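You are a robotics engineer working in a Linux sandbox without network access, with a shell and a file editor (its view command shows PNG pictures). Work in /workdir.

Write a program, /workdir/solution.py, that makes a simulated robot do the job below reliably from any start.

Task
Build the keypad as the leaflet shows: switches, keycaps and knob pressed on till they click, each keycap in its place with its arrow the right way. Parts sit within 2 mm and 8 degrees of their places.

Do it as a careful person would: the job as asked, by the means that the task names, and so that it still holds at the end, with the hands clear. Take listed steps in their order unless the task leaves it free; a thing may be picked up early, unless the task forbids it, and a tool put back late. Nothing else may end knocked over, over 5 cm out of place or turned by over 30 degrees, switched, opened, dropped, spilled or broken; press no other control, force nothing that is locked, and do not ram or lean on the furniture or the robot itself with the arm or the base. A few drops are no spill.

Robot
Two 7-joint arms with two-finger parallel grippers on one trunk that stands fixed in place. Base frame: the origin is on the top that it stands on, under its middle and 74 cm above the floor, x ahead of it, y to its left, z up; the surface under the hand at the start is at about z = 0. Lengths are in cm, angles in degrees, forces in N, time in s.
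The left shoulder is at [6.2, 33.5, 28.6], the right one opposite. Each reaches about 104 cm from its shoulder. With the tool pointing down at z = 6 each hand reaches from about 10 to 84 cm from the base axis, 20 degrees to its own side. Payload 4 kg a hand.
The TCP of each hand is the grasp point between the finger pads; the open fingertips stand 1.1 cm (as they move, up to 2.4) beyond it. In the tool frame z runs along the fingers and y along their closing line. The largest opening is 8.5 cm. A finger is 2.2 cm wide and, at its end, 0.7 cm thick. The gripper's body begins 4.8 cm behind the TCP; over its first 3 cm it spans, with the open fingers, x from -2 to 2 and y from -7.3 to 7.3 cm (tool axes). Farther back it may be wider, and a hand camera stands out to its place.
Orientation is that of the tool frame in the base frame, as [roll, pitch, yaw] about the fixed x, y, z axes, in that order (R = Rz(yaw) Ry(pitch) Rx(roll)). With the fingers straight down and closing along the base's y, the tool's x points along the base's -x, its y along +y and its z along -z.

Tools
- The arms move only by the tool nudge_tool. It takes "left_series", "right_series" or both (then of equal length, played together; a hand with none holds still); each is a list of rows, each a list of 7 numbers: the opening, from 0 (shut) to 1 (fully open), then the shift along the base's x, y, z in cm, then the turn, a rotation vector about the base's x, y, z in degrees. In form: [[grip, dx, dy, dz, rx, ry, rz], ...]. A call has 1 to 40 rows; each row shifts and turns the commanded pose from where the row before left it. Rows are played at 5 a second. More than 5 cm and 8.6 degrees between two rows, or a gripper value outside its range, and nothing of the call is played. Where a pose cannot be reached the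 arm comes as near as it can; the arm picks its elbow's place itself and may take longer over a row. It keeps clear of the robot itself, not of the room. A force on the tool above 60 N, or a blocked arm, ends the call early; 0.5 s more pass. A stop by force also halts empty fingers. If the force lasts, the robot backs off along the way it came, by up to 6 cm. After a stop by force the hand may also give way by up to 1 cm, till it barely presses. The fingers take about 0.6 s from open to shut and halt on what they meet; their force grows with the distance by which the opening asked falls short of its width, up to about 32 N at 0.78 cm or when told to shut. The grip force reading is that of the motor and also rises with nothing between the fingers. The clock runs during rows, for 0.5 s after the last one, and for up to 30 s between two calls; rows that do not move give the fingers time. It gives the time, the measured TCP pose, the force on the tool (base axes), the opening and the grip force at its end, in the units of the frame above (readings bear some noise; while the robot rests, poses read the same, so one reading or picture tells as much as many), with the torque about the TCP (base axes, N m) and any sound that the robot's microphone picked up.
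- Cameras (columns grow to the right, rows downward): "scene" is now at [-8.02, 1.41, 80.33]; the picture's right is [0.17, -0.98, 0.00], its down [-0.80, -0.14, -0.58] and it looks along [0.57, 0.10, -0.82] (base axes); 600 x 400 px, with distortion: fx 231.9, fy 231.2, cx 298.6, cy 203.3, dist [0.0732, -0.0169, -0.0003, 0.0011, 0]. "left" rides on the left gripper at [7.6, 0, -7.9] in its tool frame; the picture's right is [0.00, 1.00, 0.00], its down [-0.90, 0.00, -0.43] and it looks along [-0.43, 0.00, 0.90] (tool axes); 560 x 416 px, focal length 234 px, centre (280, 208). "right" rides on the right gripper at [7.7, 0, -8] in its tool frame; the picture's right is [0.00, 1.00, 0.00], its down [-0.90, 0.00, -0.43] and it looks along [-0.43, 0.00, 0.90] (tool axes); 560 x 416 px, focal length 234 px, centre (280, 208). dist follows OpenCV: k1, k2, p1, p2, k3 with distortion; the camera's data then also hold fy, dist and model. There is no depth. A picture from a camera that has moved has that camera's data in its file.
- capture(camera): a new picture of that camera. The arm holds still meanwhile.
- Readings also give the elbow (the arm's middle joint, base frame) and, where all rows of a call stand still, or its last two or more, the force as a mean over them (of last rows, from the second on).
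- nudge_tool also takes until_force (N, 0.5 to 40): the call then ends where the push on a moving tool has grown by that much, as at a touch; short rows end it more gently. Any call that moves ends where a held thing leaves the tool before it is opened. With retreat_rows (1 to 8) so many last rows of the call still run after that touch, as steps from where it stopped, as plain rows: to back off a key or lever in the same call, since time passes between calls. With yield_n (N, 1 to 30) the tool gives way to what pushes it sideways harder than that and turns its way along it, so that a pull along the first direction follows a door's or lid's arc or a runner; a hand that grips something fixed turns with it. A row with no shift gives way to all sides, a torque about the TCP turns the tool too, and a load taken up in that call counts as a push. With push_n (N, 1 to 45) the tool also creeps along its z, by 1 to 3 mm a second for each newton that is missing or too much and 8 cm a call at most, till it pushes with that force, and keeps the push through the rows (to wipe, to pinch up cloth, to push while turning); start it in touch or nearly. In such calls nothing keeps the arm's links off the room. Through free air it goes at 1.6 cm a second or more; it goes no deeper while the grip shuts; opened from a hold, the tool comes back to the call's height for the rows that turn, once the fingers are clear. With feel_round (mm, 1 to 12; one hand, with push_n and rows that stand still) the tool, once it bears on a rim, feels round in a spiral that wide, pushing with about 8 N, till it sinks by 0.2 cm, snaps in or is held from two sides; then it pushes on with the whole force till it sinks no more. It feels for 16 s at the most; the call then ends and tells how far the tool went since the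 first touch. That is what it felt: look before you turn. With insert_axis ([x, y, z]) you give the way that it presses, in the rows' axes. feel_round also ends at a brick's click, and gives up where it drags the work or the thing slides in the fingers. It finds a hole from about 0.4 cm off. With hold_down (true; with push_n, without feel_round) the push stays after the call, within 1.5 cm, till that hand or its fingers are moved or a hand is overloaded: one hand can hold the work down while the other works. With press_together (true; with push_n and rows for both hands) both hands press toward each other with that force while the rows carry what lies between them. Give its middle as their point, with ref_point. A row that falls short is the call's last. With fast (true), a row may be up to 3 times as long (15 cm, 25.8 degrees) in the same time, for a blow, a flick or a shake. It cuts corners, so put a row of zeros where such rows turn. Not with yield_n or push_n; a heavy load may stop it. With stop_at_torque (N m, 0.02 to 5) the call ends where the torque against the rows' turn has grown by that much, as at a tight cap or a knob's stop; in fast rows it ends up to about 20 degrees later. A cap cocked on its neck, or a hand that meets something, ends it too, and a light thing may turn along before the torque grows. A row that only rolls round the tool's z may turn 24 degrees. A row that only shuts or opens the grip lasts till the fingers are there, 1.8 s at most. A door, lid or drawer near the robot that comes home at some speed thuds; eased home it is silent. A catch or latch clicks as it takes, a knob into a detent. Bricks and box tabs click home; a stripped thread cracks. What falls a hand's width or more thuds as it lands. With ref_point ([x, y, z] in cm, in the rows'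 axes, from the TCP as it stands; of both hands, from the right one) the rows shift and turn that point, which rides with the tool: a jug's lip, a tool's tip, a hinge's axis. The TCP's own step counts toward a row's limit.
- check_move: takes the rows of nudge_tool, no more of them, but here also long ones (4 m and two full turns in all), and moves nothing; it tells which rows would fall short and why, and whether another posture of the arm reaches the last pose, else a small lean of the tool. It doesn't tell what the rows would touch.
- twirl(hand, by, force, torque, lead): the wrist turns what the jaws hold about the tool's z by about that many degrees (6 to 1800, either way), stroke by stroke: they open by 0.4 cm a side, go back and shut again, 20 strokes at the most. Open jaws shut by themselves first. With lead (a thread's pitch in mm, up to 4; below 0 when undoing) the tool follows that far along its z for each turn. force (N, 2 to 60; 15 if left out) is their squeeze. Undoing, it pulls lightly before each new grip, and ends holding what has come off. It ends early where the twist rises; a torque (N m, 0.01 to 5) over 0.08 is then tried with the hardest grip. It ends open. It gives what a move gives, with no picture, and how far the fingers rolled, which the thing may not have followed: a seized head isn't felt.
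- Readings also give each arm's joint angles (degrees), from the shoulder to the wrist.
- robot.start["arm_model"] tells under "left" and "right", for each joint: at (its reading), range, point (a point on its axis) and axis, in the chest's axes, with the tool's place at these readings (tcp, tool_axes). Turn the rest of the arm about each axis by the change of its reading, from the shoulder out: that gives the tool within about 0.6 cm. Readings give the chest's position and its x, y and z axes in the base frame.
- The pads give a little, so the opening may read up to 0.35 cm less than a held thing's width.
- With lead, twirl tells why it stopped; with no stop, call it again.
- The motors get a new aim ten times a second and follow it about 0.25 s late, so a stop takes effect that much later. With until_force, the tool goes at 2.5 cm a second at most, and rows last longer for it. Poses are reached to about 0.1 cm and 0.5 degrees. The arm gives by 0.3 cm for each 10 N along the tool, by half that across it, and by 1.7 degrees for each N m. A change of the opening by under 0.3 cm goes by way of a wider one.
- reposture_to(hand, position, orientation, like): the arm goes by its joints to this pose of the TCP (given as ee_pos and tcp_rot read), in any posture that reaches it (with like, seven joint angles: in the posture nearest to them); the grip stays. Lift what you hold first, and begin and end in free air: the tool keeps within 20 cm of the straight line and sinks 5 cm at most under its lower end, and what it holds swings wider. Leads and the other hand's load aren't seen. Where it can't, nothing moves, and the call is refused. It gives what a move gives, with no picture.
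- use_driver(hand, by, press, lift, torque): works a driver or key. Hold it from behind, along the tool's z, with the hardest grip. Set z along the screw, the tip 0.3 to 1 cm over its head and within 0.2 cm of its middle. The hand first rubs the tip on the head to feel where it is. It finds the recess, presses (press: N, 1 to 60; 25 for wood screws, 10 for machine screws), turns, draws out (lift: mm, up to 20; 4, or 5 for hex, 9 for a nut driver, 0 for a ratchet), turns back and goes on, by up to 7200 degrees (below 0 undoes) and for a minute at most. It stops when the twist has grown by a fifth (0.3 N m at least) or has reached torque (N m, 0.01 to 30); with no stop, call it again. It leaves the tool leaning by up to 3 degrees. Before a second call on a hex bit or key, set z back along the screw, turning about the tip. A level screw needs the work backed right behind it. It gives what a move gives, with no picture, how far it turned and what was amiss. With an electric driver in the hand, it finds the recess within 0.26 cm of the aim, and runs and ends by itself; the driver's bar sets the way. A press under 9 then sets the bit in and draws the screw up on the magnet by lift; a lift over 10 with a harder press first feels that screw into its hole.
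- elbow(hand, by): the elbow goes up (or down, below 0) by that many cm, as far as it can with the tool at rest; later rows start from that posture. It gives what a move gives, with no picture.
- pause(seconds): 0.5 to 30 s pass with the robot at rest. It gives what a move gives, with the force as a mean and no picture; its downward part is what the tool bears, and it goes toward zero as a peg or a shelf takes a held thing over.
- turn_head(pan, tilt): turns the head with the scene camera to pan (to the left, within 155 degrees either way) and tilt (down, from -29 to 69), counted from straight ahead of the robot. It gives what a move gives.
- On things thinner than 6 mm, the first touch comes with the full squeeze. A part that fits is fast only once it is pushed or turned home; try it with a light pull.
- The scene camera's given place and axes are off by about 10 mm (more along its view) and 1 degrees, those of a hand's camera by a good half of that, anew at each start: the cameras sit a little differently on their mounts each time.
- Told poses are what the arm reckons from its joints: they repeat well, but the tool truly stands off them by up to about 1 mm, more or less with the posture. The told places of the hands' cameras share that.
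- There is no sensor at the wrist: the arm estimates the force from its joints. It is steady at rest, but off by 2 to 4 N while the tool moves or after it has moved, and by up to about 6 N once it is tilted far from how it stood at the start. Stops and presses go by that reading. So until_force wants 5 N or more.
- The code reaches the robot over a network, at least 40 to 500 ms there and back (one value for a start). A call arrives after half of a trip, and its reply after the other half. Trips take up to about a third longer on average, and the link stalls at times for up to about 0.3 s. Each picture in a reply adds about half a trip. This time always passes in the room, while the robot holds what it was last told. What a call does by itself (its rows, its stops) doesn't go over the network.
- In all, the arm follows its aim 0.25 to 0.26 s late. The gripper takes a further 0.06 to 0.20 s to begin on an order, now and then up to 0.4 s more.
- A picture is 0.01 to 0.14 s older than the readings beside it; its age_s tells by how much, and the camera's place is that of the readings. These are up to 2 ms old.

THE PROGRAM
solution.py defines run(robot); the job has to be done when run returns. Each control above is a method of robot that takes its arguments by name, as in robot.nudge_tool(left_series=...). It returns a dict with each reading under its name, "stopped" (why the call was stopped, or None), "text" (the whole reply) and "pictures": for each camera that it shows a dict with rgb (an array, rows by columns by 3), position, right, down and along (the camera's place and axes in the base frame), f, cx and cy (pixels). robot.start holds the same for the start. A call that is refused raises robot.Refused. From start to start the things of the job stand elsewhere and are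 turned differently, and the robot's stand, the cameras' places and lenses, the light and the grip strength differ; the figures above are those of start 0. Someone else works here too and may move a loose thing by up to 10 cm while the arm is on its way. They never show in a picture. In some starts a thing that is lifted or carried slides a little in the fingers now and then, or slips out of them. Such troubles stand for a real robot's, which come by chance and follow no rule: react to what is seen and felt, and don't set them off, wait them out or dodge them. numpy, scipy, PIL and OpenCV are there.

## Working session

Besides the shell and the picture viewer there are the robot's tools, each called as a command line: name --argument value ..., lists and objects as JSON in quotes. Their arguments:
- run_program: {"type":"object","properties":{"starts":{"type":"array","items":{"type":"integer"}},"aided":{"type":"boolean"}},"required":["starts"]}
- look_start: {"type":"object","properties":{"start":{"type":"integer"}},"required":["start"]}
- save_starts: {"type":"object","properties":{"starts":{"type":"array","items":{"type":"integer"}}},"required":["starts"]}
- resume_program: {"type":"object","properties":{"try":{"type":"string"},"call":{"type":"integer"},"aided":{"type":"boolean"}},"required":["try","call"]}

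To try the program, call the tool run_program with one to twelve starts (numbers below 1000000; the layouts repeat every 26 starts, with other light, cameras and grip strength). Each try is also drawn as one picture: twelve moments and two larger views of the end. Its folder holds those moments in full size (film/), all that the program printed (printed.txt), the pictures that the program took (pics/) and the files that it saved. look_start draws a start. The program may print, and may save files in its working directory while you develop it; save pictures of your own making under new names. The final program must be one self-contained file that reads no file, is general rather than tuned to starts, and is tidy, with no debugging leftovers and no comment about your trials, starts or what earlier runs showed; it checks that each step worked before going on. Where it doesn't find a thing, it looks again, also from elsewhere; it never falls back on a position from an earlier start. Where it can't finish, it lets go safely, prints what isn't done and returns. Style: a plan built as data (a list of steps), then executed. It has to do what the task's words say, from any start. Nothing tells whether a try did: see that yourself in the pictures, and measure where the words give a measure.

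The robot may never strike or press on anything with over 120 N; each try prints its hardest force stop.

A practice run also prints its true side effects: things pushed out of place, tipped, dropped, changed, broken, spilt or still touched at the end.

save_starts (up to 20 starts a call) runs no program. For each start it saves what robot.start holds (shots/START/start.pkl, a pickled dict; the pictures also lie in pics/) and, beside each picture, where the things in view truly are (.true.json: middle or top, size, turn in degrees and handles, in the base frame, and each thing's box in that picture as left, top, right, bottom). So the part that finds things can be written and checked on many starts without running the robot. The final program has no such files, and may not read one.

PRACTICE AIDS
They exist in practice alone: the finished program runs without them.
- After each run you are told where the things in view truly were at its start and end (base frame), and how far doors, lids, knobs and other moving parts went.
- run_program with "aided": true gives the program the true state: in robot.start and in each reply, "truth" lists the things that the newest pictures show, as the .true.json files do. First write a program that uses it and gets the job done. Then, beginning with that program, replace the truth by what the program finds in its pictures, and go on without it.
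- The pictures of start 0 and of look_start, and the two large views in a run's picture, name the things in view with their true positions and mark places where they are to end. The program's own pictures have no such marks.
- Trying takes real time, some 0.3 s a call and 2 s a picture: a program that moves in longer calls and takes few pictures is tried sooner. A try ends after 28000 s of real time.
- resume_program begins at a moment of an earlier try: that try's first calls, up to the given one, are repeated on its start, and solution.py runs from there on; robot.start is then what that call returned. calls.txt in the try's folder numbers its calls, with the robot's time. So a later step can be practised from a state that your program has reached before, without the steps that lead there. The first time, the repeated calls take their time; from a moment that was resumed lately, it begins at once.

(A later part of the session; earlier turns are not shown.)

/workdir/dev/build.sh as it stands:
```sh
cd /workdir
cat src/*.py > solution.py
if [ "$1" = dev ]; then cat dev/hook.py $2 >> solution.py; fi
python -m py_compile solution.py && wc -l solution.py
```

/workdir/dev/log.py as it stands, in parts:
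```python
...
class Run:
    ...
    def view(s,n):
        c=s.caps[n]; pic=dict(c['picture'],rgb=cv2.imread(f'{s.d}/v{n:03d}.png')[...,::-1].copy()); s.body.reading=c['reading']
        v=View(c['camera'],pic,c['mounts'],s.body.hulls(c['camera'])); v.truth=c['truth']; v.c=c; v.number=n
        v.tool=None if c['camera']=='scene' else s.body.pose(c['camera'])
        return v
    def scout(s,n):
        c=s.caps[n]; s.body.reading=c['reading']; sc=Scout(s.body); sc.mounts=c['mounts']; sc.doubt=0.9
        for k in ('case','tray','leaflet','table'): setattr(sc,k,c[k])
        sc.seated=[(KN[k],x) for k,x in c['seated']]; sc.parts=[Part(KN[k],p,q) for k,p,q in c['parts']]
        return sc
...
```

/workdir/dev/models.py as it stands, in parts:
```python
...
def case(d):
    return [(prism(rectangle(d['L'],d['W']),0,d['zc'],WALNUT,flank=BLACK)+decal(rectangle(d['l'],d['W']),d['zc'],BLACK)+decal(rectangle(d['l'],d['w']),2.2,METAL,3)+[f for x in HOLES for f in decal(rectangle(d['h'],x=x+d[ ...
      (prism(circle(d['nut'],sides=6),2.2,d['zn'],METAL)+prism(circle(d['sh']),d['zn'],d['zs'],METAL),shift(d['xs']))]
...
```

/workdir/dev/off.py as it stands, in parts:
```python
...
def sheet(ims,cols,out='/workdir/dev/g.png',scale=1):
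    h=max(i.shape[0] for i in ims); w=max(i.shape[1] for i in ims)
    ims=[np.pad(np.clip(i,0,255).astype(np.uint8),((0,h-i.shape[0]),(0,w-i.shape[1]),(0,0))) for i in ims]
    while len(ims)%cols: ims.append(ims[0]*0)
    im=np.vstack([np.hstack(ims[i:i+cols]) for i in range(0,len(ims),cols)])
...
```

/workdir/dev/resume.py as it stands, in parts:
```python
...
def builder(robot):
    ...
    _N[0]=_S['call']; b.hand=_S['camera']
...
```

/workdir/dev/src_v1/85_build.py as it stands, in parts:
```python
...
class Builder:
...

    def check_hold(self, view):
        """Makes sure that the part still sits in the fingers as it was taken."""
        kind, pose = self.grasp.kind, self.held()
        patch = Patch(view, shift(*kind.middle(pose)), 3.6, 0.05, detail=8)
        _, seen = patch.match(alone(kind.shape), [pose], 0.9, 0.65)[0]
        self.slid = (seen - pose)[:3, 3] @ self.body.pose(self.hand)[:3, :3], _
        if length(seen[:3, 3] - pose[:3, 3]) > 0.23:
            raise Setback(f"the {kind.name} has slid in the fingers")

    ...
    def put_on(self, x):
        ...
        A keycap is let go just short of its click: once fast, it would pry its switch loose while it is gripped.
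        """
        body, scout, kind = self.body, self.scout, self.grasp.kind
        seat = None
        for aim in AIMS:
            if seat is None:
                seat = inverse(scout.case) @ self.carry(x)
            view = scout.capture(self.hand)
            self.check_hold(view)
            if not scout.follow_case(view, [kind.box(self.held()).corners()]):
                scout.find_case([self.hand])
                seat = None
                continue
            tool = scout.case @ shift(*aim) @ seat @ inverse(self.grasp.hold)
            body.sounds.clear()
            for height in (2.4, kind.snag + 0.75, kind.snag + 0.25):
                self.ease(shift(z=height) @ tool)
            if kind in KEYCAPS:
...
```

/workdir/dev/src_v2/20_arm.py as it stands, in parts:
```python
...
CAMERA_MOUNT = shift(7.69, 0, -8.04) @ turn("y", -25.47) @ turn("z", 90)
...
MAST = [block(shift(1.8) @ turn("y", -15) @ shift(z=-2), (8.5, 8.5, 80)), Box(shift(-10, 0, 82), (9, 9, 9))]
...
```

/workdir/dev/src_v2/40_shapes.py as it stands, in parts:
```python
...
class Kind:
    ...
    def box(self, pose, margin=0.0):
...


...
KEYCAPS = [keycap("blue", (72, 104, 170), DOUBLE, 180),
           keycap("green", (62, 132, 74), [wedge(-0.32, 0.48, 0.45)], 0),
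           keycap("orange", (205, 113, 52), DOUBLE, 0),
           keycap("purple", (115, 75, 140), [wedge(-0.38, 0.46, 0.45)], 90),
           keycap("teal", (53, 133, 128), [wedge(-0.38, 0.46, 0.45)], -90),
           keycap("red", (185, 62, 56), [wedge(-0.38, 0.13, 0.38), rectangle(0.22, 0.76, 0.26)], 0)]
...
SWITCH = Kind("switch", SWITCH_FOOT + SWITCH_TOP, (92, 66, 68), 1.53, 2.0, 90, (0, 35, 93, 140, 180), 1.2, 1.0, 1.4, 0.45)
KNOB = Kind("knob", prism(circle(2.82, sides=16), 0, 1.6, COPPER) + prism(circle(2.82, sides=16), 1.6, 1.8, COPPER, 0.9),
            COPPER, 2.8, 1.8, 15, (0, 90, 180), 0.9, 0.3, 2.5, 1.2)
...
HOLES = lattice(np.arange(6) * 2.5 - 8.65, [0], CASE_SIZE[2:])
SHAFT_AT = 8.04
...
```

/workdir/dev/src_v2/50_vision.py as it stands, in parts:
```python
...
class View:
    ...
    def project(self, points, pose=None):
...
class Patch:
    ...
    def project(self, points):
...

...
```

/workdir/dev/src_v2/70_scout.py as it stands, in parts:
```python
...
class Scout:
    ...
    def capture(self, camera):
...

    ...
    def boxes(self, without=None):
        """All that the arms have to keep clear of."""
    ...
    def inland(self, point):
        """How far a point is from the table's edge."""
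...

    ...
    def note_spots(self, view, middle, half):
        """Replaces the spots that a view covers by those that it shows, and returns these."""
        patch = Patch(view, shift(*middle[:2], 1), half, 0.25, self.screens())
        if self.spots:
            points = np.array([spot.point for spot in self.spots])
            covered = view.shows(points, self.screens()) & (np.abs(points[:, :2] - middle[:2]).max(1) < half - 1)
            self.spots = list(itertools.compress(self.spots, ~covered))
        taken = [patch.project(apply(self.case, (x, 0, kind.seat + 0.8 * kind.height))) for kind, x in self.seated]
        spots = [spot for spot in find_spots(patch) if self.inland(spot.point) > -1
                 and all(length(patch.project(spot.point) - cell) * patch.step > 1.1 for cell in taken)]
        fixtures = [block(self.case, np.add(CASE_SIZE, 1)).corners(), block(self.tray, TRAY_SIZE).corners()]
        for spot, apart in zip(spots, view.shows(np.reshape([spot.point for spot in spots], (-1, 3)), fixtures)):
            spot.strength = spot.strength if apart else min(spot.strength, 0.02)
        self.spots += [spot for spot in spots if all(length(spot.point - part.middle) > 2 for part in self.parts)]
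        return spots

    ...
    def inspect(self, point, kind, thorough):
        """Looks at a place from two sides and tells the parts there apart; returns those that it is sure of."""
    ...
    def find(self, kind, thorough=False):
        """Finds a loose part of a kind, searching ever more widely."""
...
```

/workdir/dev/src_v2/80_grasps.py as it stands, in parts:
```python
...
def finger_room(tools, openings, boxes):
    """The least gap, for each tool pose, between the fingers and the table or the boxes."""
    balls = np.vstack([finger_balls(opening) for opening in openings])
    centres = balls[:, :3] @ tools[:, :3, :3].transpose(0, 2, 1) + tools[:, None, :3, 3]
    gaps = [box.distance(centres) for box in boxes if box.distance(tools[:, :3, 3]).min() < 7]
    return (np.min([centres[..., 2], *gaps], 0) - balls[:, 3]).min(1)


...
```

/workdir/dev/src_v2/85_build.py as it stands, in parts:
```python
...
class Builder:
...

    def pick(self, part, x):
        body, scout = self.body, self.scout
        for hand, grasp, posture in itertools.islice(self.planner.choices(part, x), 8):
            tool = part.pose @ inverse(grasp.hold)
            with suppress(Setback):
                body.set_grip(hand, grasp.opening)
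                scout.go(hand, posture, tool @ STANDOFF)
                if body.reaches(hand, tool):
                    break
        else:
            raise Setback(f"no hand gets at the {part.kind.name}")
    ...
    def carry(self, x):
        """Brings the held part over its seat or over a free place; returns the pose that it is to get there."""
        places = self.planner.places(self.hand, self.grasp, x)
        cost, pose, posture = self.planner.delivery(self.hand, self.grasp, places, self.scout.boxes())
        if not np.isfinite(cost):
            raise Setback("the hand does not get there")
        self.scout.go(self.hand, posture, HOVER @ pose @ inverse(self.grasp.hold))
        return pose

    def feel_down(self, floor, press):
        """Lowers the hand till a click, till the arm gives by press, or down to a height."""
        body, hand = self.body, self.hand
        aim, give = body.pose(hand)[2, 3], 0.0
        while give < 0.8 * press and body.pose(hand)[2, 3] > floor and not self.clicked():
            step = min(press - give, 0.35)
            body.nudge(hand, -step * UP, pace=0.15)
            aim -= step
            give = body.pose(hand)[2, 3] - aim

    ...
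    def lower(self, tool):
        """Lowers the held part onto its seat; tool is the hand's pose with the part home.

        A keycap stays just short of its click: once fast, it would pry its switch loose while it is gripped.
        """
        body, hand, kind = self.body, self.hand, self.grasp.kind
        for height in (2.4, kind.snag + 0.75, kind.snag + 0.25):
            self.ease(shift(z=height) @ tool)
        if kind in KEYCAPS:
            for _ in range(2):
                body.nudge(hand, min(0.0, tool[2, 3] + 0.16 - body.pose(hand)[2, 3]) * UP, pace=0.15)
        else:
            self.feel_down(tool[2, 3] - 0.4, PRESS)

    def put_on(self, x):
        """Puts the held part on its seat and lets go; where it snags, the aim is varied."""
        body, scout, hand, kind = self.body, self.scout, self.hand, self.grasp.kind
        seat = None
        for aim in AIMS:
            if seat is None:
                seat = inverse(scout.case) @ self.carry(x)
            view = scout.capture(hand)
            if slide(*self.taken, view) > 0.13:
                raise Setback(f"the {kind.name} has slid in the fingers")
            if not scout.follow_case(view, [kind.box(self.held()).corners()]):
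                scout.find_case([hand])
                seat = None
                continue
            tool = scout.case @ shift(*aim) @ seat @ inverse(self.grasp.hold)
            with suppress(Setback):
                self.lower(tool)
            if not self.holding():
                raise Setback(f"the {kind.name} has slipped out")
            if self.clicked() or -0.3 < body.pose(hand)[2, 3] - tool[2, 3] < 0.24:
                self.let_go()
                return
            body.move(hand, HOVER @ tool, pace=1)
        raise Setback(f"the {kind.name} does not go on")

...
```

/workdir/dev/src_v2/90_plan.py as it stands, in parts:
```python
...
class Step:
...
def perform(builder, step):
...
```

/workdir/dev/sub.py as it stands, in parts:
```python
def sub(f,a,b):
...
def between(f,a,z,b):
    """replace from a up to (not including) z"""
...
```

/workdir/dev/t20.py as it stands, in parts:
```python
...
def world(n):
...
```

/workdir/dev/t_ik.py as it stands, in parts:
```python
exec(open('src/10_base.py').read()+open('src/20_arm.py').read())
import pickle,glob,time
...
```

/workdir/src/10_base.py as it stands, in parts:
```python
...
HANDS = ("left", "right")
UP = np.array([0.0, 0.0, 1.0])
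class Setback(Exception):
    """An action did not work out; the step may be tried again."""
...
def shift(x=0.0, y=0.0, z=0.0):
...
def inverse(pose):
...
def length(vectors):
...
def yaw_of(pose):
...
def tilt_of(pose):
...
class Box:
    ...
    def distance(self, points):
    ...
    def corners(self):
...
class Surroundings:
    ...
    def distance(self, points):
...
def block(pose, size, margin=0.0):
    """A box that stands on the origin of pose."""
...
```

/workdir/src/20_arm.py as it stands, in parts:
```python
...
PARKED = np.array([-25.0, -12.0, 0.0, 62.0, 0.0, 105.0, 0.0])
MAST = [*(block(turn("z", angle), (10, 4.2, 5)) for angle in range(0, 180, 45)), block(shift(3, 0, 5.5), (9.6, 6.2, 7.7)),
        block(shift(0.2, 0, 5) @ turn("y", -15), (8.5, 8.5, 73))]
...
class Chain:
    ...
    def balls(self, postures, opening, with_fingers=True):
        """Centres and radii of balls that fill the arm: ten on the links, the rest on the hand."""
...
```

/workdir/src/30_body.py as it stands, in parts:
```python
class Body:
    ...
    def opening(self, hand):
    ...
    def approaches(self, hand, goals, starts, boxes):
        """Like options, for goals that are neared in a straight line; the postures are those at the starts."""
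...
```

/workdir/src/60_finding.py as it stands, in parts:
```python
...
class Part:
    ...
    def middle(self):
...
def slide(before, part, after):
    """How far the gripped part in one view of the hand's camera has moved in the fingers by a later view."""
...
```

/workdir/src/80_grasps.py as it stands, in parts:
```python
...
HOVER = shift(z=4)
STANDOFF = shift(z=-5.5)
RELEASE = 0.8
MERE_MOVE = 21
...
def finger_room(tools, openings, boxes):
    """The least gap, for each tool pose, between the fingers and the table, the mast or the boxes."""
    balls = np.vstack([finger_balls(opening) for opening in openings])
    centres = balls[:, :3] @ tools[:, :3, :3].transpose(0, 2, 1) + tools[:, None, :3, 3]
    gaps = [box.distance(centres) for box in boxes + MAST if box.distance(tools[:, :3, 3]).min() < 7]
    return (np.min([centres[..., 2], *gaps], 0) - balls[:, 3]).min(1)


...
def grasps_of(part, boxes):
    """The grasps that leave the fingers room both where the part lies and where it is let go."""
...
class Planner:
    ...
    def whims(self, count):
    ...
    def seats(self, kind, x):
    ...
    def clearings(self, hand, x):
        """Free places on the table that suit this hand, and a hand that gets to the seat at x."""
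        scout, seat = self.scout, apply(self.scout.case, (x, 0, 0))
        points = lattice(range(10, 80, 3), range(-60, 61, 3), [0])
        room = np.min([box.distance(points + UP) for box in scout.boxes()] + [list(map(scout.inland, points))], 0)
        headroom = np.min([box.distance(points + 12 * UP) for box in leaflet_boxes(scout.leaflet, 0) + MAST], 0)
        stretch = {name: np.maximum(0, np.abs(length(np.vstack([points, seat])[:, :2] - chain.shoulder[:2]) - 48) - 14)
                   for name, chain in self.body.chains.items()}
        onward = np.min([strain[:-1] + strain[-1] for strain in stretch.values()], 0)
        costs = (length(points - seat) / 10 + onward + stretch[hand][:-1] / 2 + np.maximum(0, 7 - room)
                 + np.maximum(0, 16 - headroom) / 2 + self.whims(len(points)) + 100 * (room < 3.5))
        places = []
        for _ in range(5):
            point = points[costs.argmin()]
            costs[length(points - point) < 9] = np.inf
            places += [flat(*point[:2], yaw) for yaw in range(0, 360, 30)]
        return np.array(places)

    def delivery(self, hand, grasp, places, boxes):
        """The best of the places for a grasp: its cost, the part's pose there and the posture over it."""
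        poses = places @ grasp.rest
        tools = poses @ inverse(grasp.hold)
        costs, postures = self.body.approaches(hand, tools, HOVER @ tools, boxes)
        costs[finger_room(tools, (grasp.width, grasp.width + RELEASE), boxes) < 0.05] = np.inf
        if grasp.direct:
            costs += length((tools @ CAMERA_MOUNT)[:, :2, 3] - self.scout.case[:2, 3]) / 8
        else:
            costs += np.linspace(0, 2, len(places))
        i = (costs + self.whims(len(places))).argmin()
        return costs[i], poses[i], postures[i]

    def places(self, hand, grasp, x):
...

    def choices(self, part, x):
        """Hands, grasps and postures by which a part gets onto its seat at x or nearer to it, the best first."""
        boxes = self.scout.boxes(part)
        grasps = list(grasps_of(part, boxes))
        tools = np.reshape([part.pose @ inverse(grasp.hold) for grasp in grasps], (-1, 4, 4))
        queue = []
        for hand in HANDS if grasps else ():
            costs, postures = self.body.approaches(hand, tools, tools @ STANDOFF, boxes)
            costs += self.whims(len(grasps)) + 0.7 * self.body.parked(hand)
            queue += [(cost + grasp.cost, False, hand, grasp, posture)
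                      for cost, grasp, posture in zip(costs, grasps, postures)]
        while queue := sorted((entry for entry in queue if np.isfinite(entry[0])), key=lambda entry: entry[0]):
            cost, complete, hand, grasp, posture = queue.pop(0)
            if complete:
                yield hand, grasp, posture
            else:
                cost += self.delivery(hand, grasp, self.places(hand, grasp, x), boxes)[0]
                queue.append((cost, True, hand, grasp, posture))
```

View /workdir/dev/g.png

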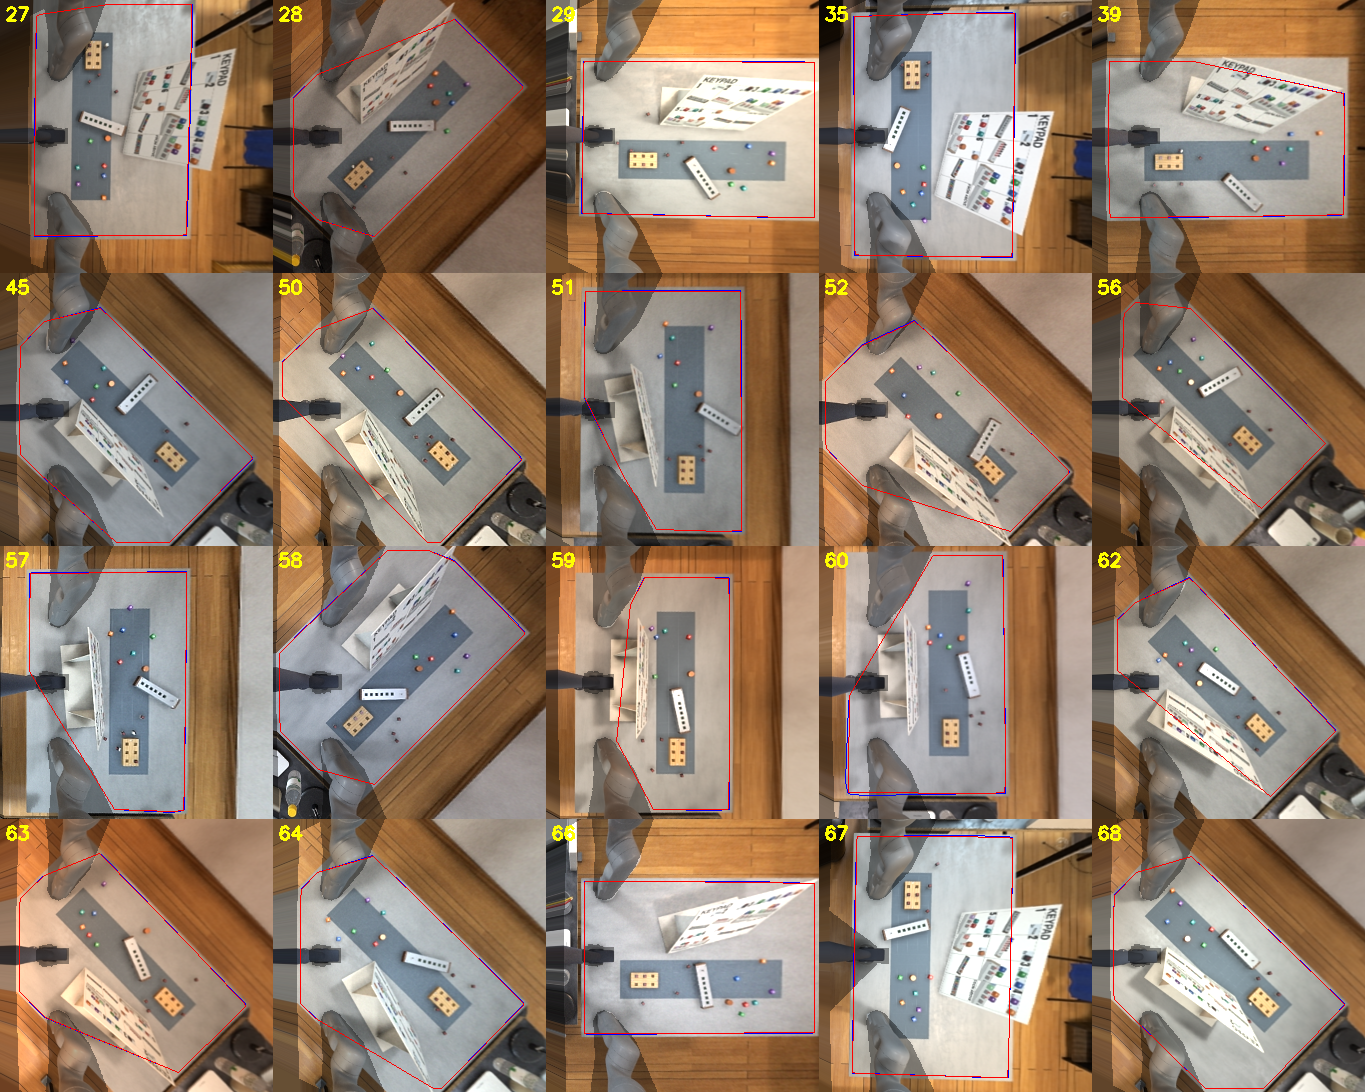

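```bash
cd /workdir && cat dev/t20.py dev/two.sh dev/resume.py; cat dev/e1.py | head -20
```

```text
exec(open('dev/off.py').read())
LAY=pickle.load(open('dev/layouts.pkl','rb'))
def world(n):
    s=n+26; b=Body(Fake(n)); b.reading=dict(b.reading)
    for h in HANDS: b.reading[h+'_joint angles']=PARKED; b.reading[h+'_opening']=3.5
    sc=Scout(b); T=LAY[n]
    sc.case=tpose([x for x in T if 'case' in x['name']][0]); sc.leaflet=tpose(leaflet_truth(s)[0]) if leaflet_truth(s) else tpose([x for x in T if 'leaflet' in x['name']][0]); sc.doubt=0.9
    sc.tray=MOUNTS[s]['tray']; sc.table=MOUNTS[s]['table']
    for x in T:
        k=[k for k in KINDS if k.name in x['name']]
        if k and 'foot_top_z' in x:
            k=k[0]; fl=x['foot_top_z'][0]
            sc.parts.append(Part(k,k.resting((*x['centre'][:2],fl),x['yaw'],x['tilt'])))
    if os.path.exists('dev/lying.pkl'):
        for p in sc.parts:
            for q in pickle.load(open('dev/lying.pkl','rb')).get(n,[]):
                if length(SWITCH.middle(q)-p.middle)<1: p.pose=q
    return b,sc,Planner(b,sc)
if __name__=='__main__':
  for n in range(int(sys.argv[1]),26,2):
    b,sc,pl=world(n); out=[]; t0=time.time()
    todo=[(SWITCH,x) for x in HOLES[:,0]]+list(zip(KEYCAPS,HOLES[:,0]))+[(KNOB,SHAFT_AT)]
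    for k,x in todo:
        p=min([p for p in sc.parts if p.kind is k],key=lambda p:tilt_of(p.pose))
        c=next(pl.choices(p,x),None)
        if c is None: out.append(f'NONE({k.name[:3]} {p.middle[:2].round()})')
        else:
            h,g,q=c; tool=p.pose@inverse(g.hold); a=180-tilt_of(tool); e=180-tilt_of(g.rest@inverse(g.hold))
            out.append(h[0]+('' if g.direct else f'S{tilt_of(g.rest):.0f}:')+(f'{a:.0f}/{e:.0f}' if a>1 or e>1 else '')+('c' if g.opening-g.width<1 else '')+(f'({p.middle[0]:.0f},{p.middle[1]:.0f})' if a>1 or not g.direct else ''))
        sc.parts.remove(p); sc.seated.append((k,x))
    print(n,' '.join(out),f'{time.time()-t0:.0f}s')
export OMP_NUM_THREADS=1 OPENBLAS_NUM_THREADS=1
f=$1; shift
python $f 0 "$@" > /tmp/a.txt 2>&1 & python $f 1 "$@" > /tmp/b.txt 2>&1; wait; cat /tmp/a.txt /tmp/b.txt
# python dev/resume.py rundir capnumber expfile -> solution.py with the state of that capture restored as builder()
import sys,pickle,base64,zlib,os
d,n,exp=sys.argv[1:4]; c=pickle.load(open(f'/workdir/runs/{d}/caps.pkl','rb'))[int(n)]
st=pickle.load(open(f"/workdir/shots/{int(d.split('start')[1])%26}/start.pkl",'rb'))
c=dict(c,arm_model=st['arm_model']); c.pop('truth')
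open('/workdir/dev/exp_state.py','w').write(f'''
import base64,zlib
_S=_pk.loads(zlib.decompress(base64.b64decode({base64.b64encode(zlib.compress(pickle.dumps(c)))!r})))
def builder(robot):
    robot.start={{**_S['reading'],**robot.start,'arm_model':_S['arm_model']}}
    b=Builder(robot); sc=b.scout; KN={{k.name:k for k in KINDS}}; sc.mounts.update(_S['mounts']); sc.doubt=0.9
    for k in ('case','tray','leaflet','table'): setattr(sc,k,_S[k])
    sc.seated=[(KN[k],x) for k,x in _S['seated']]; sc.parts=[Part(KN[k],p,q) for k,p,q in _S['parts']]; sc.focus=sc.case[:3,3]
    for h in HANDS: b.body.grip[h]=b.body.opening(h) if b.body.reading[h+'_grasp_force']<5 else 0
    _N[0]=_S['call']; b.hand=_S['camera']
    return b
'''+open(exp).read())
os.system('sh /workdir/dev/build.sh dev dev/exp_state.py'); print('resume at call',c['call'])
def fine(b, until, step=0.1, limit=0.9):
    body,h=b.body,b.hand; aim=body.pose(h)[2,3]; body.sounds.clear(); out=[]
    for i in range(40):
        r=body.nudge(h,-step*UP,rest=0); aim-=step; give=body.pose(h)[2,3]-aim
        if give>0.08 or r.get('heard'): _log('     give',round(give,2),_rel(b),r[h+'_wrist_torque'],r.get('heard') or '')
        if r.get('heard'): out.append((r['heard'],round(give,2)))
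        if until in body.sounds or give>limit: break
    print(until,out,'end',round(give,2))
def tips(b,kind,x,until,step=0.1,limit=0.9):
    body,hand=b.body,b.hand
    body.set_grip(hand,0); tool=body.pose(hand); top=apply(b.scout.case,(x,0,kind.seat+kind.height))
    tool=shift(*top-apply(tool,(0,0,tip_reach(0))))@tool
    for height in (1.5,0.6,0.25): b.ease(shift(z=height)@tool)
    fine(b,until,step,limit); body.nudge(hand,4*UP,pace=1); body.set_grip(hand,3); print('  after',body.sounds)
def run(robot):
    b=builder(robot); sc=b.scout; body=b.body
    sc.parts=[]; sc.seated.append((SWITCH,3.85))
    P=[(31.6,23.6,-60),(31,3.3,8),(24,28,-98),(29.2,28,-51),(36,26.8,21),(48.4,23.7,71)]
    sc.parts=[Part(k,flat(*p)) for k,p in zip(KEYCAPS,P)]
    for i,(part,x) in enumerate(zip(list(sc.parts),HOLES[:,0])):
```

```bash
cd /workdir && grep -h -E "hold v" runs/017_*/log.txt | awk '{print $7}' | sort | uniq -c; grep -E "hold v" runs/017_*/log.txt | awk '$7>0.09' | cut -c1-150; echo; grep -c "inspect.*\[\]" runs/017_*/log.txt | tr '\n' ' '; echo; for f in runs/017_*/log.txt; do echo $f $(grep -B1 -h "review" $f | tail -1 | cut -c1-60) $(grep -c "review" $f) $(grep "pinpoint.*review\|pinpoint.*look" $f | grep -c NONE); done; grep -h "  ! " runs/017_*/log.txt | cut -d' ' -f5- | cut -c1-80 | sort | uniq -c
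```

```text
    126 0.00
     77 0.04
      7 0.06
      5 0.08
      1 0.09
      1 0.12
      2 0.16
      1 0.20
      1 0.22
runs/017_start56/log.txt:[200 c92]   hold v22 v23 slid 0.16 true [0.07 0.02 0.04] tilt 0
runs/017_start63/log.txt:[741 c360]   hold v64 v65 slid 0.16 true [0.03 0.08 0.19] tilt 0
runs/017_start63/log.txt:[1079 c551]   hold v93 v94 slid 0.22 true [ 0.07 -0.11  0.24] tilt 0
runs/017_start64/log.txt:[836 c449]   hold v77 v78 slid 0.20 true [0.15 0.   0.16] tilt 1
runs/017_start64/log.txt:[1162 c650]   hold v107 v108 slid 0.12 true [ 0.04 -0.01  0.18] tilt 0

runs/017_start52/log.txt:0 runs/017_start56/log.txt:12 runs/017_start57/log.txt:1 runs/017_start58/log.txt:2 runs/017_start59/log.txt:0 runs/017_start60/log.txt:1 runs/017_start62/log.txt:24 runs/017_start63/log.txt:0 runs/017_start64/log.txt:2 runs/017_start66/log.txt:0 runs/017_start67/log.txt:1 runs/017_start68/log.txt:6 
runs/017_start52/log.txt [1129 c564] review v94 [ 58.95 -15.28] 66 cpu 102 1 0
runs/017_start56/log.txt 0 0
runs/017_start57/log.txt [1528 c814] review v128 [54.4 -4.93] 55 cpu 146 1 0
runs/017_start58/log.txt [1171 c737] review v120 [31.73 -5.71] 63 cpu 113 1 0
runs/017_start59/log.txt [1013 c568] review v94 [ 43.52 -14.01] 43 cpu 104 1 0
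runs/017_start60/log.txt [1200 c612] review v100 [50.89 3.94] 45 cpu 116 1 0
runs/017_start62/log.txt 0 0
runs/017_start63/log.txt [1162 c596] review v100 [44.74 -1.55] 61 cpu 114 1 0
runs/017_start64/log.txt [1231 c694] review v114 [52.9 -3.42] 73 cpu 129 1 0
runs/017_start66/log.txt [1162 c615] review v99 [ 55.12 -15.02] 67 cpu 102 1 0
runs/017_start67/log.txt [1095 c625] review v100 [20.05 12.67] 61 cpu 122 1 0
runs/017_start68/log.txt [1635 c957] review v155 [50.07 3.27] 76 cpu 188 1 0
      4 ! call reposture_to was refused: it found no way there; nothing moved
      2 ! lower stopped in row 2 (left hand): the force on the tool changed by as much a
      3 ! lower stopped in row 3 (left hand): the force on the tool changed by as much a
      6 ! lower stopped in row 3 (right hand): the force on the tool changed by as much 
     27 ! lower stopped in row 4 (left hand): the force on the tool changed by as much a
     10 ! lower stopped in row 4 (right hand): the force on the tool changed by as much 
      7 ! mount no blue keycap was found
      1 ! mount stopped (right hand): the held thing left the tool; the commanded pose i
      1 ! mount stopped in row 3 (right hand): the force on the tool changed by as much 
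      1 ! mount the fingers did not close on the blue keycap
      3 ! mount the fingers did not close on the switch
      1 ! mount the green keycap has slid in the fingers
      1 ! mount the knob has slid in the fingers
      1 ! mount the orange keycap has slid in the fingers
      1 ! mount the purple keycap is no longer as it was
      6 ! mount the switch does not go on
      1 ! mount the switch has slid in the fingers
      2 ! mount the switch will not stand
      1 ! pick the fingers did not close on the blue keycap
      3 ! pick the fingers did not close on the switch
      1 ! pick the purple keycap is no longer as it was
```

```bash
cd /workdir && cat > /tmp/e.py <<'EOF'
exec(open('/workdir/dev/sub.py').read())
sub('85_build.py','''            if slide(*self.taken, view) > 0.13:
                raise Setback(f"the {kind.name} has slid in the fingers")
''','''            self.check_hold(view)
''')
sub('85_build.py','''    def feel_down(''','''    def check_hold(self, view):
        if slide(*self.taken, view) > 0.1:
            raise Setback(f"the {self.grasp.kind.name} has slid in the fingers")

    def feel_down(''')
sub('85_build.py','''        if kind in KEYCAPS:
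            for _ in range(2):''','''        if kind in KEYCAPS:
            self.check_hold(self.scout.capture(hand))
            for _ in range(2):''')
between('80_grasps.py','    def delivery(','    def choices(','''    def sequel(self, grasp, poses, boxes):
        """For each pose in which a part may be set down: the cost of taking it up again with less work left."""
        grasps = [other for other in grasps_of(Part(grasp.kind, grasp.rest), []) if other.work < grasp.work]
        best = np.full(len(poses), 2.0 * MERE_MOVE)
        for other, hand in itertools.product(sorted(grasps, key=lambda other: other.cost)[:4], HANDS):
            tools = poses @ inverse(other.hold)
            best = np.minimum(best, other.cost + self.body.approaches(hand, tools, tools @ STANDOFF, boxes)[0])
        return best

    def delivery(self, hand, grasp, x, boxes, foresight=False):
        """The best seat at x or free place for a grasp: its cost, the part's pose there and the posture over it."""
        poses = (self.seats(grasp.kind, x) if grasp.direct else self.clearings(hand, x)) @ grasp.rest
        tools = poses @ inverse(grasp.hold)
        costs, postures = self.body.approaches(hand, tools, HOVER @ tools, boxes)
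        costs[finger_room(tools, (grasp.width, grasp.width + RELEASE), boxes + MAST) < 0.05] = np.inf
        if grasp.direct:
            costs += length((tools @ CAMERA_MOUNT)[:, :2, 3] - self.scout.case[:2, 3]) / 8
        else:
            costs += np.linspace(0, 2, len(poses)) + (self.sequel(grasp, poses, boxes) if foresight else 0)
        i = (costs + self.whims(len(poses))).argmin()
        return costs[i], poses[i], postures[i]

''')
sub('80_grasps.py','for box in boxes + MAST if box.distance','for box in boxes if box.distance')
sub('80_grasps.py','between the fingers and the table, the mast or the boxes','between the fingers and the table or the boxes')
sub('80_grasps.py','grasps = list(grasps_of(part, boxes))','grasps = list(grasps_of(part, boxes + MAST))')
sub('80_grasps.py','self.delivery(hand, grasp, self.places(hand, grasp, x), boxes)[0]','self.delivery(hand, grasp, x, boxes)[0]')
sub('85_build.py','''        places = self.planner.places(self.hand, self.grasp, x)
        cost, pose, posture = self.planner.delivery(self.hand, self.grasp, places, self.scout.boxes())
''','''        cost, pose, posture = self.planner.delivery(self.hand, self.grasp, x, self.scout.boxes(), foresight=True)
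''')
sub('70_scout.py','''            spot.strength = spot.strength if apart else min(spot.strength, 0.02)''','''            if not apart or self.inland(spot.point) < 3:
                spot.strength = min(spot.strength, 0.02)''')
EOF
python /tmp/e.py; sh dev/build.sh dev; cat > dev/t38.py <<'EOF'
exec(open('dev/t20.py').read().split('if __name__')[0])
def chain(b,sc,pl,p,x):
    out=''
    for i in range(5):
        c=next(pl.choices(p,x),None)
        if c is None: sc.parts.remove(p); return out+f'NONE({p.kind.name[:3]} {p.middle[:2].round()})'
        h,g,q=c; a=180-tilt_of(p.pose@inverse(g.hold)); sc.parts.remove(p)
        out+=h[0]+(f'{a:.0f}' if a>1 else '')
        if g.direct: return out
        cost,pose,_=pl.delivery(h,g,x,sc.boxes(),True); out+=f'[{g.work}]>'
        p=Part(p.kind,pose); sc.parts.append(p)
    sc.parts.remove(p); return out+'LOOP'
if __name__=='__main__':
  for n in range(int(sys.argv[1]),26,2):
    b,sc,pl=world(n); out=[]; t0=time.time()
    for k,x in [(SWITCH,x) for x in HOLES[:,0]]+list(zip(KEYCAPS,HOLES[:,0]))+[(KNOB,SHAFT_AT)]:
        p=min([p for p in sc.parts if p.kind is k],key=lambda p:tilt_of(p.pose))
        out.append(chain(b,sc,pl,p,x)); sc.seated.append((k,x))
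    print(n,' '.join(out),f'{time.time()-t0:.0f}s')
EOF
sh dev/two.sh dev/t38.py
```

```text
1727 solution.py
0 r r r r r r r r r15 r r r r 17s
2 l l r r30[7]>l r l[21]>l33[7]>l l l l l l l l 18s
4 r r l r r r r15 r r15 r r r45[7]>l r 21s
6 r r r l15 l l l l l l l l l 14s
8 r r r r r r l r r l l r r 18s
10 r r r r r r15[7]>l r r r r r r l 22s
12 r15 r r r r r r15 r r15 r r r l 16s
14 l15 r r l r r r r r30[7]>r r30[7]>r r15 r r 19s
16 r r r r r r[21]>r33[7]>r r l r15 r r r r 20s
18 r r r r r r l l l l l l r 14s
20 l l l l30[7]>l l30[7]>l r l l r[7]>l r l r l 20s
22 r l r r l r[21]>r63[7]>l l l l l r l l 17s
24 r r l r r r r r r r30[7]>l r r r 17s
1 r15 r15 r r r l63[7]>l r r l l15[7]>r l l r 19s
3 r r r15 r r r38 r15 r r45[7]>r l45[7]>r r r r 17s
5 r r l r r33[7]>r r[21]>r33[7]>r l l r l r l r 22s
7 r r r r l r r r r r l l l 17s
9 r15 r r l r[7]>l[7]>l[7]>l[7]>l[7]>LOOP r[7]>l[7]>l[7]>l[7]>l[7]>LOOP l r l15[7]>r r l[7]>r15 l[7]>r[7]>r[7]>r[7]>r[7]>LOOP l 53s
11 r15 r r r r r r l r l15 r r l 18s
13 l15 r l l15 r l[21]>r63[7]>r r15[7]>r r r45[7]>r r r15 r r 25s
15 l r r r r r l l l l l r r 18s
17 r15 r r r r l r r r r l l l 12s
19 r r l r r r r l r15 r15 r r l 16s
21 l l r r r l18 r15 r r r15 r r r 17s
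23 r r l r r r r l r r15[7]>l r r r 15s
25 r r r r r r r l l l l r r 16s
```

```bash
cd /workdir && cat > dev/t39.py <<'EOF'
exec(open('dev/log.py').read())
ims=[]
for d in sorted(glob.glob('/workdir/runs/01[67]_*')):
    r=Run(d)
    for n,c in enumerate(r.caps):
        if c['camera']=='scene': continue
        h=c['camera']; r.body.reading=c['reading']
        ce,ra=r.body.chains[h].balls(r.body.posture(h)[None],r.body.opening(h),False)
        if c['who'][-1]=='put_on': ce=ce-4*UP
        g=MAST[4].distance(ce[0])-ra
        if g.min()<1.0: print(r.start,n,c['who'][-1],g.min().round(2),g.argmin()-10,r.body.pose(h)[:3,3],round(180-tilt_of(r.body.pose(h))),c['case'][:2,3],round(yaw_of(c['case'])))
EOF
python dev/t39.py; cat > dev/t40.py <<'EOF'
exec(open('dev/t38.py').read().split('\nif __name__')[0])
b,sc,pl=world(9); print(sc.case[:2,3],yaw_of(sc.case),sc.table[:,0].round())
p=[p for p in sc.parts if p.kind is SWITCH][0]
for x in HOLES[3:,0]:
  for g in list(grasps_of(p,[]))[:12]:
    if g.direct: print(round(x,1),round(180-tilt_of(g.hold)),round(g.cost,1),[round(pl.delivery(h,g,x,B)[0],1) for B in(sc.boxes(),sc.boxes()[1:]) for h in HANDS])
EOF
python dev/t40.py
```

```text
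29 31 pick 0.11 5 [16.53 -4.77  7.98] 27 [ 54.243 -20.651] 125
29 35 look -0.05 1 [12.18 -4.46  9.19] 20 [ 54.254 -20.645] 125
29 37 _set_grip 0.48 6 [12.2  -3.77  3.38] 0 [ 54.254 -20.645] 125
35 8 look -0.92 11 [17.4   6.18  9.57] 20 [15.297  3.284] -114
35 47 put_on 0.59 1 [14.65  2.19  8.85] 0 [15.128  3.357] -112
35 56 put_on -0.39 1 [13.62 -0.3   8.8 ] 1 [15.148  3.322] -112
35 85 put_on 0.54 1 [14.66  2.1   9.27] 0 [15.169  3.325] -112
35 91 put_on -0.41 1 [13.75 -0.24  9.26] 0 [15.305  3.26 ] -113
35 97 put_on -2.1 1 [12.2  -4.08  9.2 ] 0 [15.314  3.265] -113
35 98 put_on -2.14 1 [12.18 -4.08  8.8 ] 0 [15.305  3.293] -113
64 70 pick -0.12 0 [9.53 8.43 8.15] 0 [52.855 -3.405] 165
64 71 pick -0.63 0 [9.49 8.43 2.58] 0 [52.855 -3.405] 165
[15.1  3.3] -113.0 [[ 75.  41.]
 [ 74.  61.]
 [ 71.  62.]
 [ 35.  62.]
 [ -3.  61.]
 [ -6.  60.]
 [-12.   3.]
 [-12.  -2.]
 [ -5. -59.]
 [ 51. -60.]
 [ 73. -60.]
 [ 73. -57.]
 [ 75.  41.]]
-1.2 15 5.3 [np.float64(1.8), np.float64(1.9), np.float64(1.8), np.float64(1.9)]
-1.2 0 1.6 [np.float64(1.8), np.float64(1.8), np.float64(1.8), np.float64(1.8)]
-1.2 15 5.3 [np.float64(1.9), np.float64(1.5), np.float64(1.9), np.float64(1.5)]
-1.2 15 5.3 [np.float64(1.8), np.float64(1.9), np.float64(1.8), np.float64(1.9)]
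1.3 15 5.3 [np.float64(1.9), np.float64(1.9), np.float64(1.9), np.float64(1.9)]
1.3 0 1.6 [np.float64(1.9), np.float64(1.9), np.float64(1.9), np.float64(1.9)]
1.3 15 5.3 [np.float64(3.6), np.float64(2.6), np.float64(3.6), np.float64(2.6)]
1.3 15 5.3 [np.float64(1.9), np.float64(1.9), np.float64(1.9), np.float64(1.9)]
3.8 15 5.3 [np.float64(2.0), np.float64(2.0), np.float64(2.0), np.float64(2.0)]
3.8 0 1.6 [np.float64(2.4), np.float64(2.4), np.float64(2.4), np.float64(2.4)]
3.8 15 5.3 [np.float64(inf), np.float64(inf), np.float64(inf), np.float64(inf)]
3.8 15 5.3 [np.float64(2.0), np.float64(2.0), np.float64(2.0), np.float64(2.0)]
```

```bash
cd /workdir && grep -A12 "hold v97" runs/016_start35/log.txt | cut -c1-170; grep -B3 -A8 "hold v56" runs/016_start35/log.txt | cut -c1-170; cat > dev/t41.py <<'EOF'
exec(open('dev/log.py').read())
ims=[]
for name,n in (('016_start35',97),('016_start35',99),('017_start62',56),('017_start62',57),('017_start62',55),('016_start35',8)):
    v=Run(name).view(n); im=np.uint8(255*(v.rgb/255)**0.6).copy(); c=MAST[4].corners()
    for i in range(8):
        for j in range(i):
            if bin(i^j).count('1')==1:
                q=np.linspace(c[i],c[j],60); q=q[(q-v.pose[:3,3])@v.pose[:3,2]>2]
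                if len(q): cv2.polylines(im,[np.int32(v.project(q))],False,(255,0,0))
    ims.append(im)
sheet(ims,3,scale=0.85)
EOF
python dev/t41.py
```

```text
[1044 c524]   hold v97 true [-0.04 -0.09 -0.  ] tilt 0
[1044 c524]   slid [-0.07  0.09 -0.  ] 0.32916444540023804
[1044 c524]   case True [15.3   3.29  0.  ] -112.95 [([15.2, 3.3, 1.9], -113.0)]
[1048 c527]   feel [8.09 0.06 3.93] y119.9 t0.1 F[0.0, -0.2, 0.2]
[1051 c529]   felt None [8.12 0.09 3.68] y119.9 t0.1 F[-0.2, 2.8, 10.0] []
[1052 c531]   hold v98 true [-0.04 -0.07 -0.  ] tilt 0
[1052 c531]   slid [-0.03  0.07 -0.  ] 0.3306444585323334
[1052 c531]   case True [15.32  3.26  0.  ] -112.96 [([15.2, 3.3, 1.9], -113.0)]
[1056 c534]   feel [8.05 0.02 3.99] y119.9 t0.2 F[-0.6, 1.2, 0.6]
[1062 c539]     nudge_tool stopped None heard snap
[1062 c539]   felt None [ 7.94 -0.04  2.45] y119.9 t0.0 F[-1.6, 4.2, 7.9] ['snap']
[1062 c539]   let go [ 7.94 -0.04  2.45] y119.9 t0.0 F[-1.6, 4.2, 7.9]
[563 c247]  inspect v53 [25.    0.02  1.01] ['switch [25.09  0.02  1.  ] y53 t0 s0.94 true-est [ 0.01 -0.02  0.  ] yaw 143.0 tilt 0']
[569 c251]   pinpoint v54 pick [0.04 0.07 0.04] switch [25.07 -0.07  1.  ] y53 t0 s0.91 true-est [0.03 0.07 0.  ] yaw 143.0 tilt 0
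[578 c258]   picked right work 0 tilt 0 1 op 1.52 [0.02 0.   2.44]
[580 c260]   hold v56 true [ 0.11  0.06 -0.04] tilt 2
[580 c260]   slid [ 0.07  0.03 -0.  ] 0.6134424805641174
[580 c260]   case True [15.16  3.34  0.  ] -112.35 [([15.2, 3.3, 1.9], -113.0)]
[584 c263]   feel [ 3.86 -0.02  2.16] y179.6 t0.1 F[0.7, -1.0, 0.6]
[588 c266]     nudge_tool stopped None heard snap
[588 c266]   felt None [ 3.91 -0.01  1.38] y179.7 t0.2 F[0.2, -3.8, 8.6] ['snap']
[588 c266]   let go [ 3.91 -0.01  1.38] y179.7 t0.2 F[0.2, -3.8, 8.6]
[593 c269] MOUNT blue keycap -8.65 cpu 104
[602 c276]  inspect v58 [ 27.5  -27.75   1.  ] ['blue k [ 27.85 -28.26   0.6 ] y33 t0 s0.96 true-est [-0.05 -0.04  0.  ] yaw 33.0 tilt 0']Traceback (most recent call last):
  File "/workdir/dev/t41.py", line 4, in <module>
    v=Run(name).view(n); im=np.uint8(255*(v.rgb/255)**0.6).copy(); c=MAST[4].corners()
  File "<string>", line 7, in view
IndexError: list index out of range
```

View /workdir/dev/g.png

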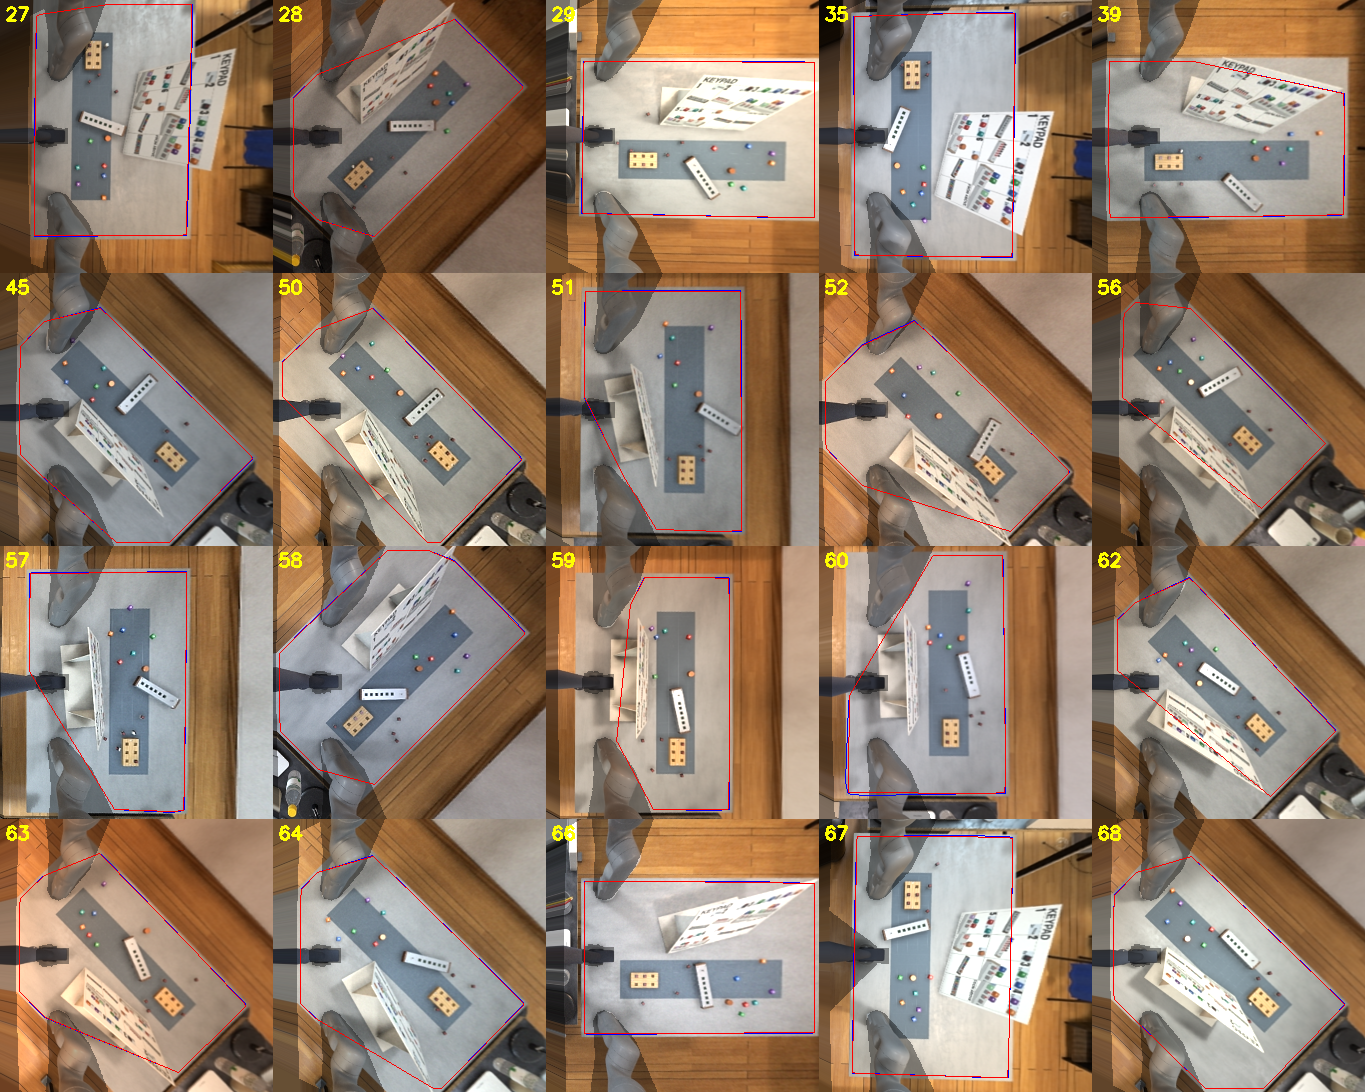

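```bash
cd /workdir && sed -i "s/('016_start35',99)/('016_start35',56)/" dev/t41.py && python dev/t41.py
```

```text
(no output)
```

View /workdir/dev/g.png

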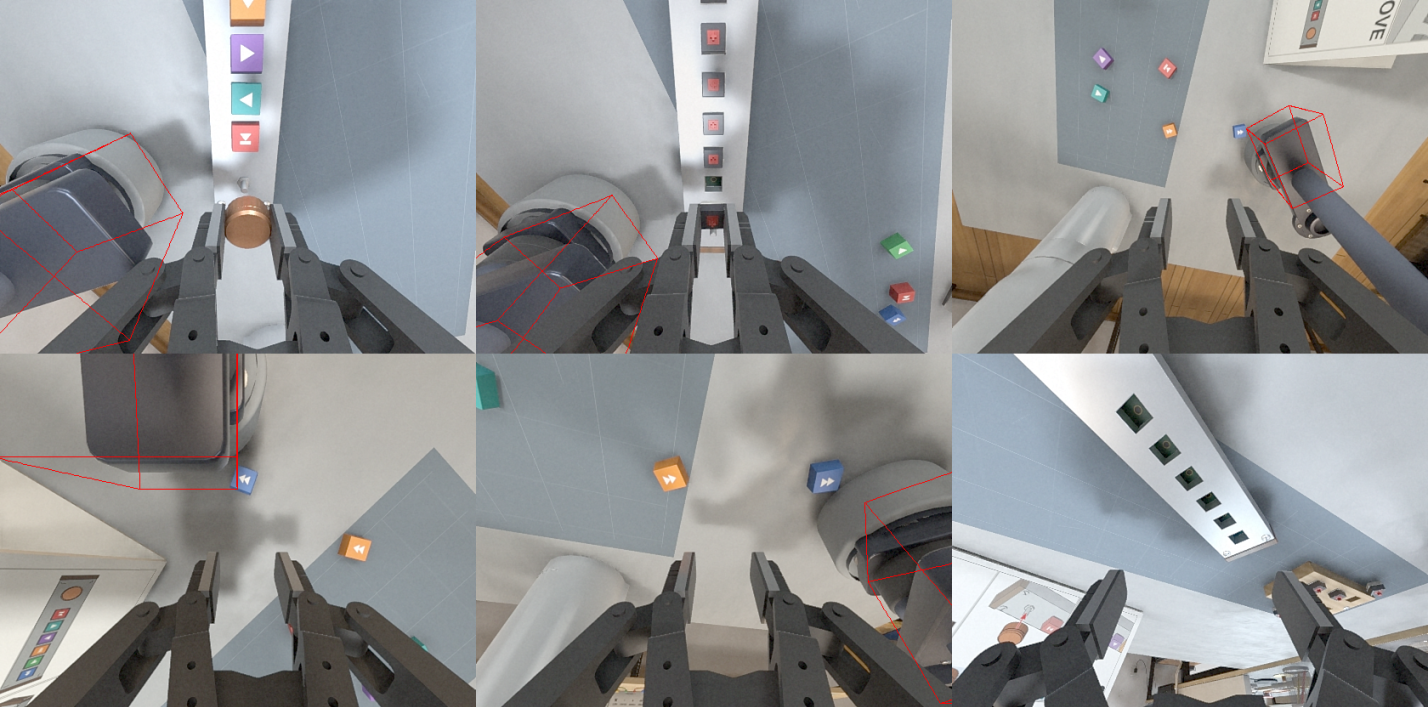

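```bash
cd /workdir && cat > /tmp/e.py <<'EOF'
exec(open('/workdir/dev/sub.py').read())
sub('20_arm.py','block(shift(3, 0, 5.5), (9.6, 6.2, 7.7))','block(shift(2.5, 0, 6), (8, 4.2, 5))')
sub('80_grasps.py','''    def choices(self, part, x):
        """Hands, grasps and postures by which a part gets onto its seat at x or nearer to it, the best first."""''','''    def choices(self, part, x, haste):
        """Hands, grasps and postures by which a part gets onto its seat at x or nearer to it, the best first.

        The greater the haste, the more it counts how much work a grasp leaves.
        """''')
sub('80_grasps.py','queue += [(cost + grasp.cost, False,','queue += [(cost + grasp.cost + haste * grasp.work, False,')
sub('85_build.py','def pick(self, part, x):','def pick(self, part, x, haste):')
sub('85_build.py','self.planner.choices(part, x)','self.planner.choices(part, x, haste)')
sub('85_build.py','''        for _ in range(5):
            self.pick(self.scout.find(kind, thorough=self.planner.boldness > 0), x)''','''        for haste in range(5):
            self.pick(self.scout.find(kind, thorough=self.planner.boldness > 0), x, haste)''')
sub('/workdir/dev/t38.py','pl.choices(p,x)','pl.choices(p,x,i)')
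EOF
python /tmp/e.py; sh dev/build.sh dev; sh dev/two.sh dev/t38.py | grep -E "^(9|12|3|17|23) |NONE|LOOP"
cat > dev/e2.py <<'EOF'
def run(robot):
    b=builder(robot); sc=b.scout; sc.focus=np.array([9.3,11,1.])
    _B[0].body.reading=dict(_B[0].body.reading)
    print(perform(b,Step('blue',b.mount,(KEYCAPS[0],HOLES[0,0]),3)))
EOF
python dev/resume.py 017_start62 55 dev/e2.py
```

```text
1730 solution.py
12 r15 r r r r r r r r15 r r r l 17s
3 r r r r r r28 r15 r r45[7]>r l45[7]>r r r r 17s
9 r15 r r l r r l r l15[7]>r r l l l 23s
17 r15 r r r r l r r r r l l l 13s
23 r r l r r r r l r r15[7]>l r r r 17s
1745 solution.py
resume at call 293
```

```bash
cd /workdir && sed -n 290,296p runs/017_start62/calls.txt | cut -c1-120
```

```text
290 512.9 s capture
291 515.7 s reposture_to
292 516.8 s pause
293 516.9 s capture
294 523.9 s reposture_to
295 525.0 s pause
296 525.1 s capture
```

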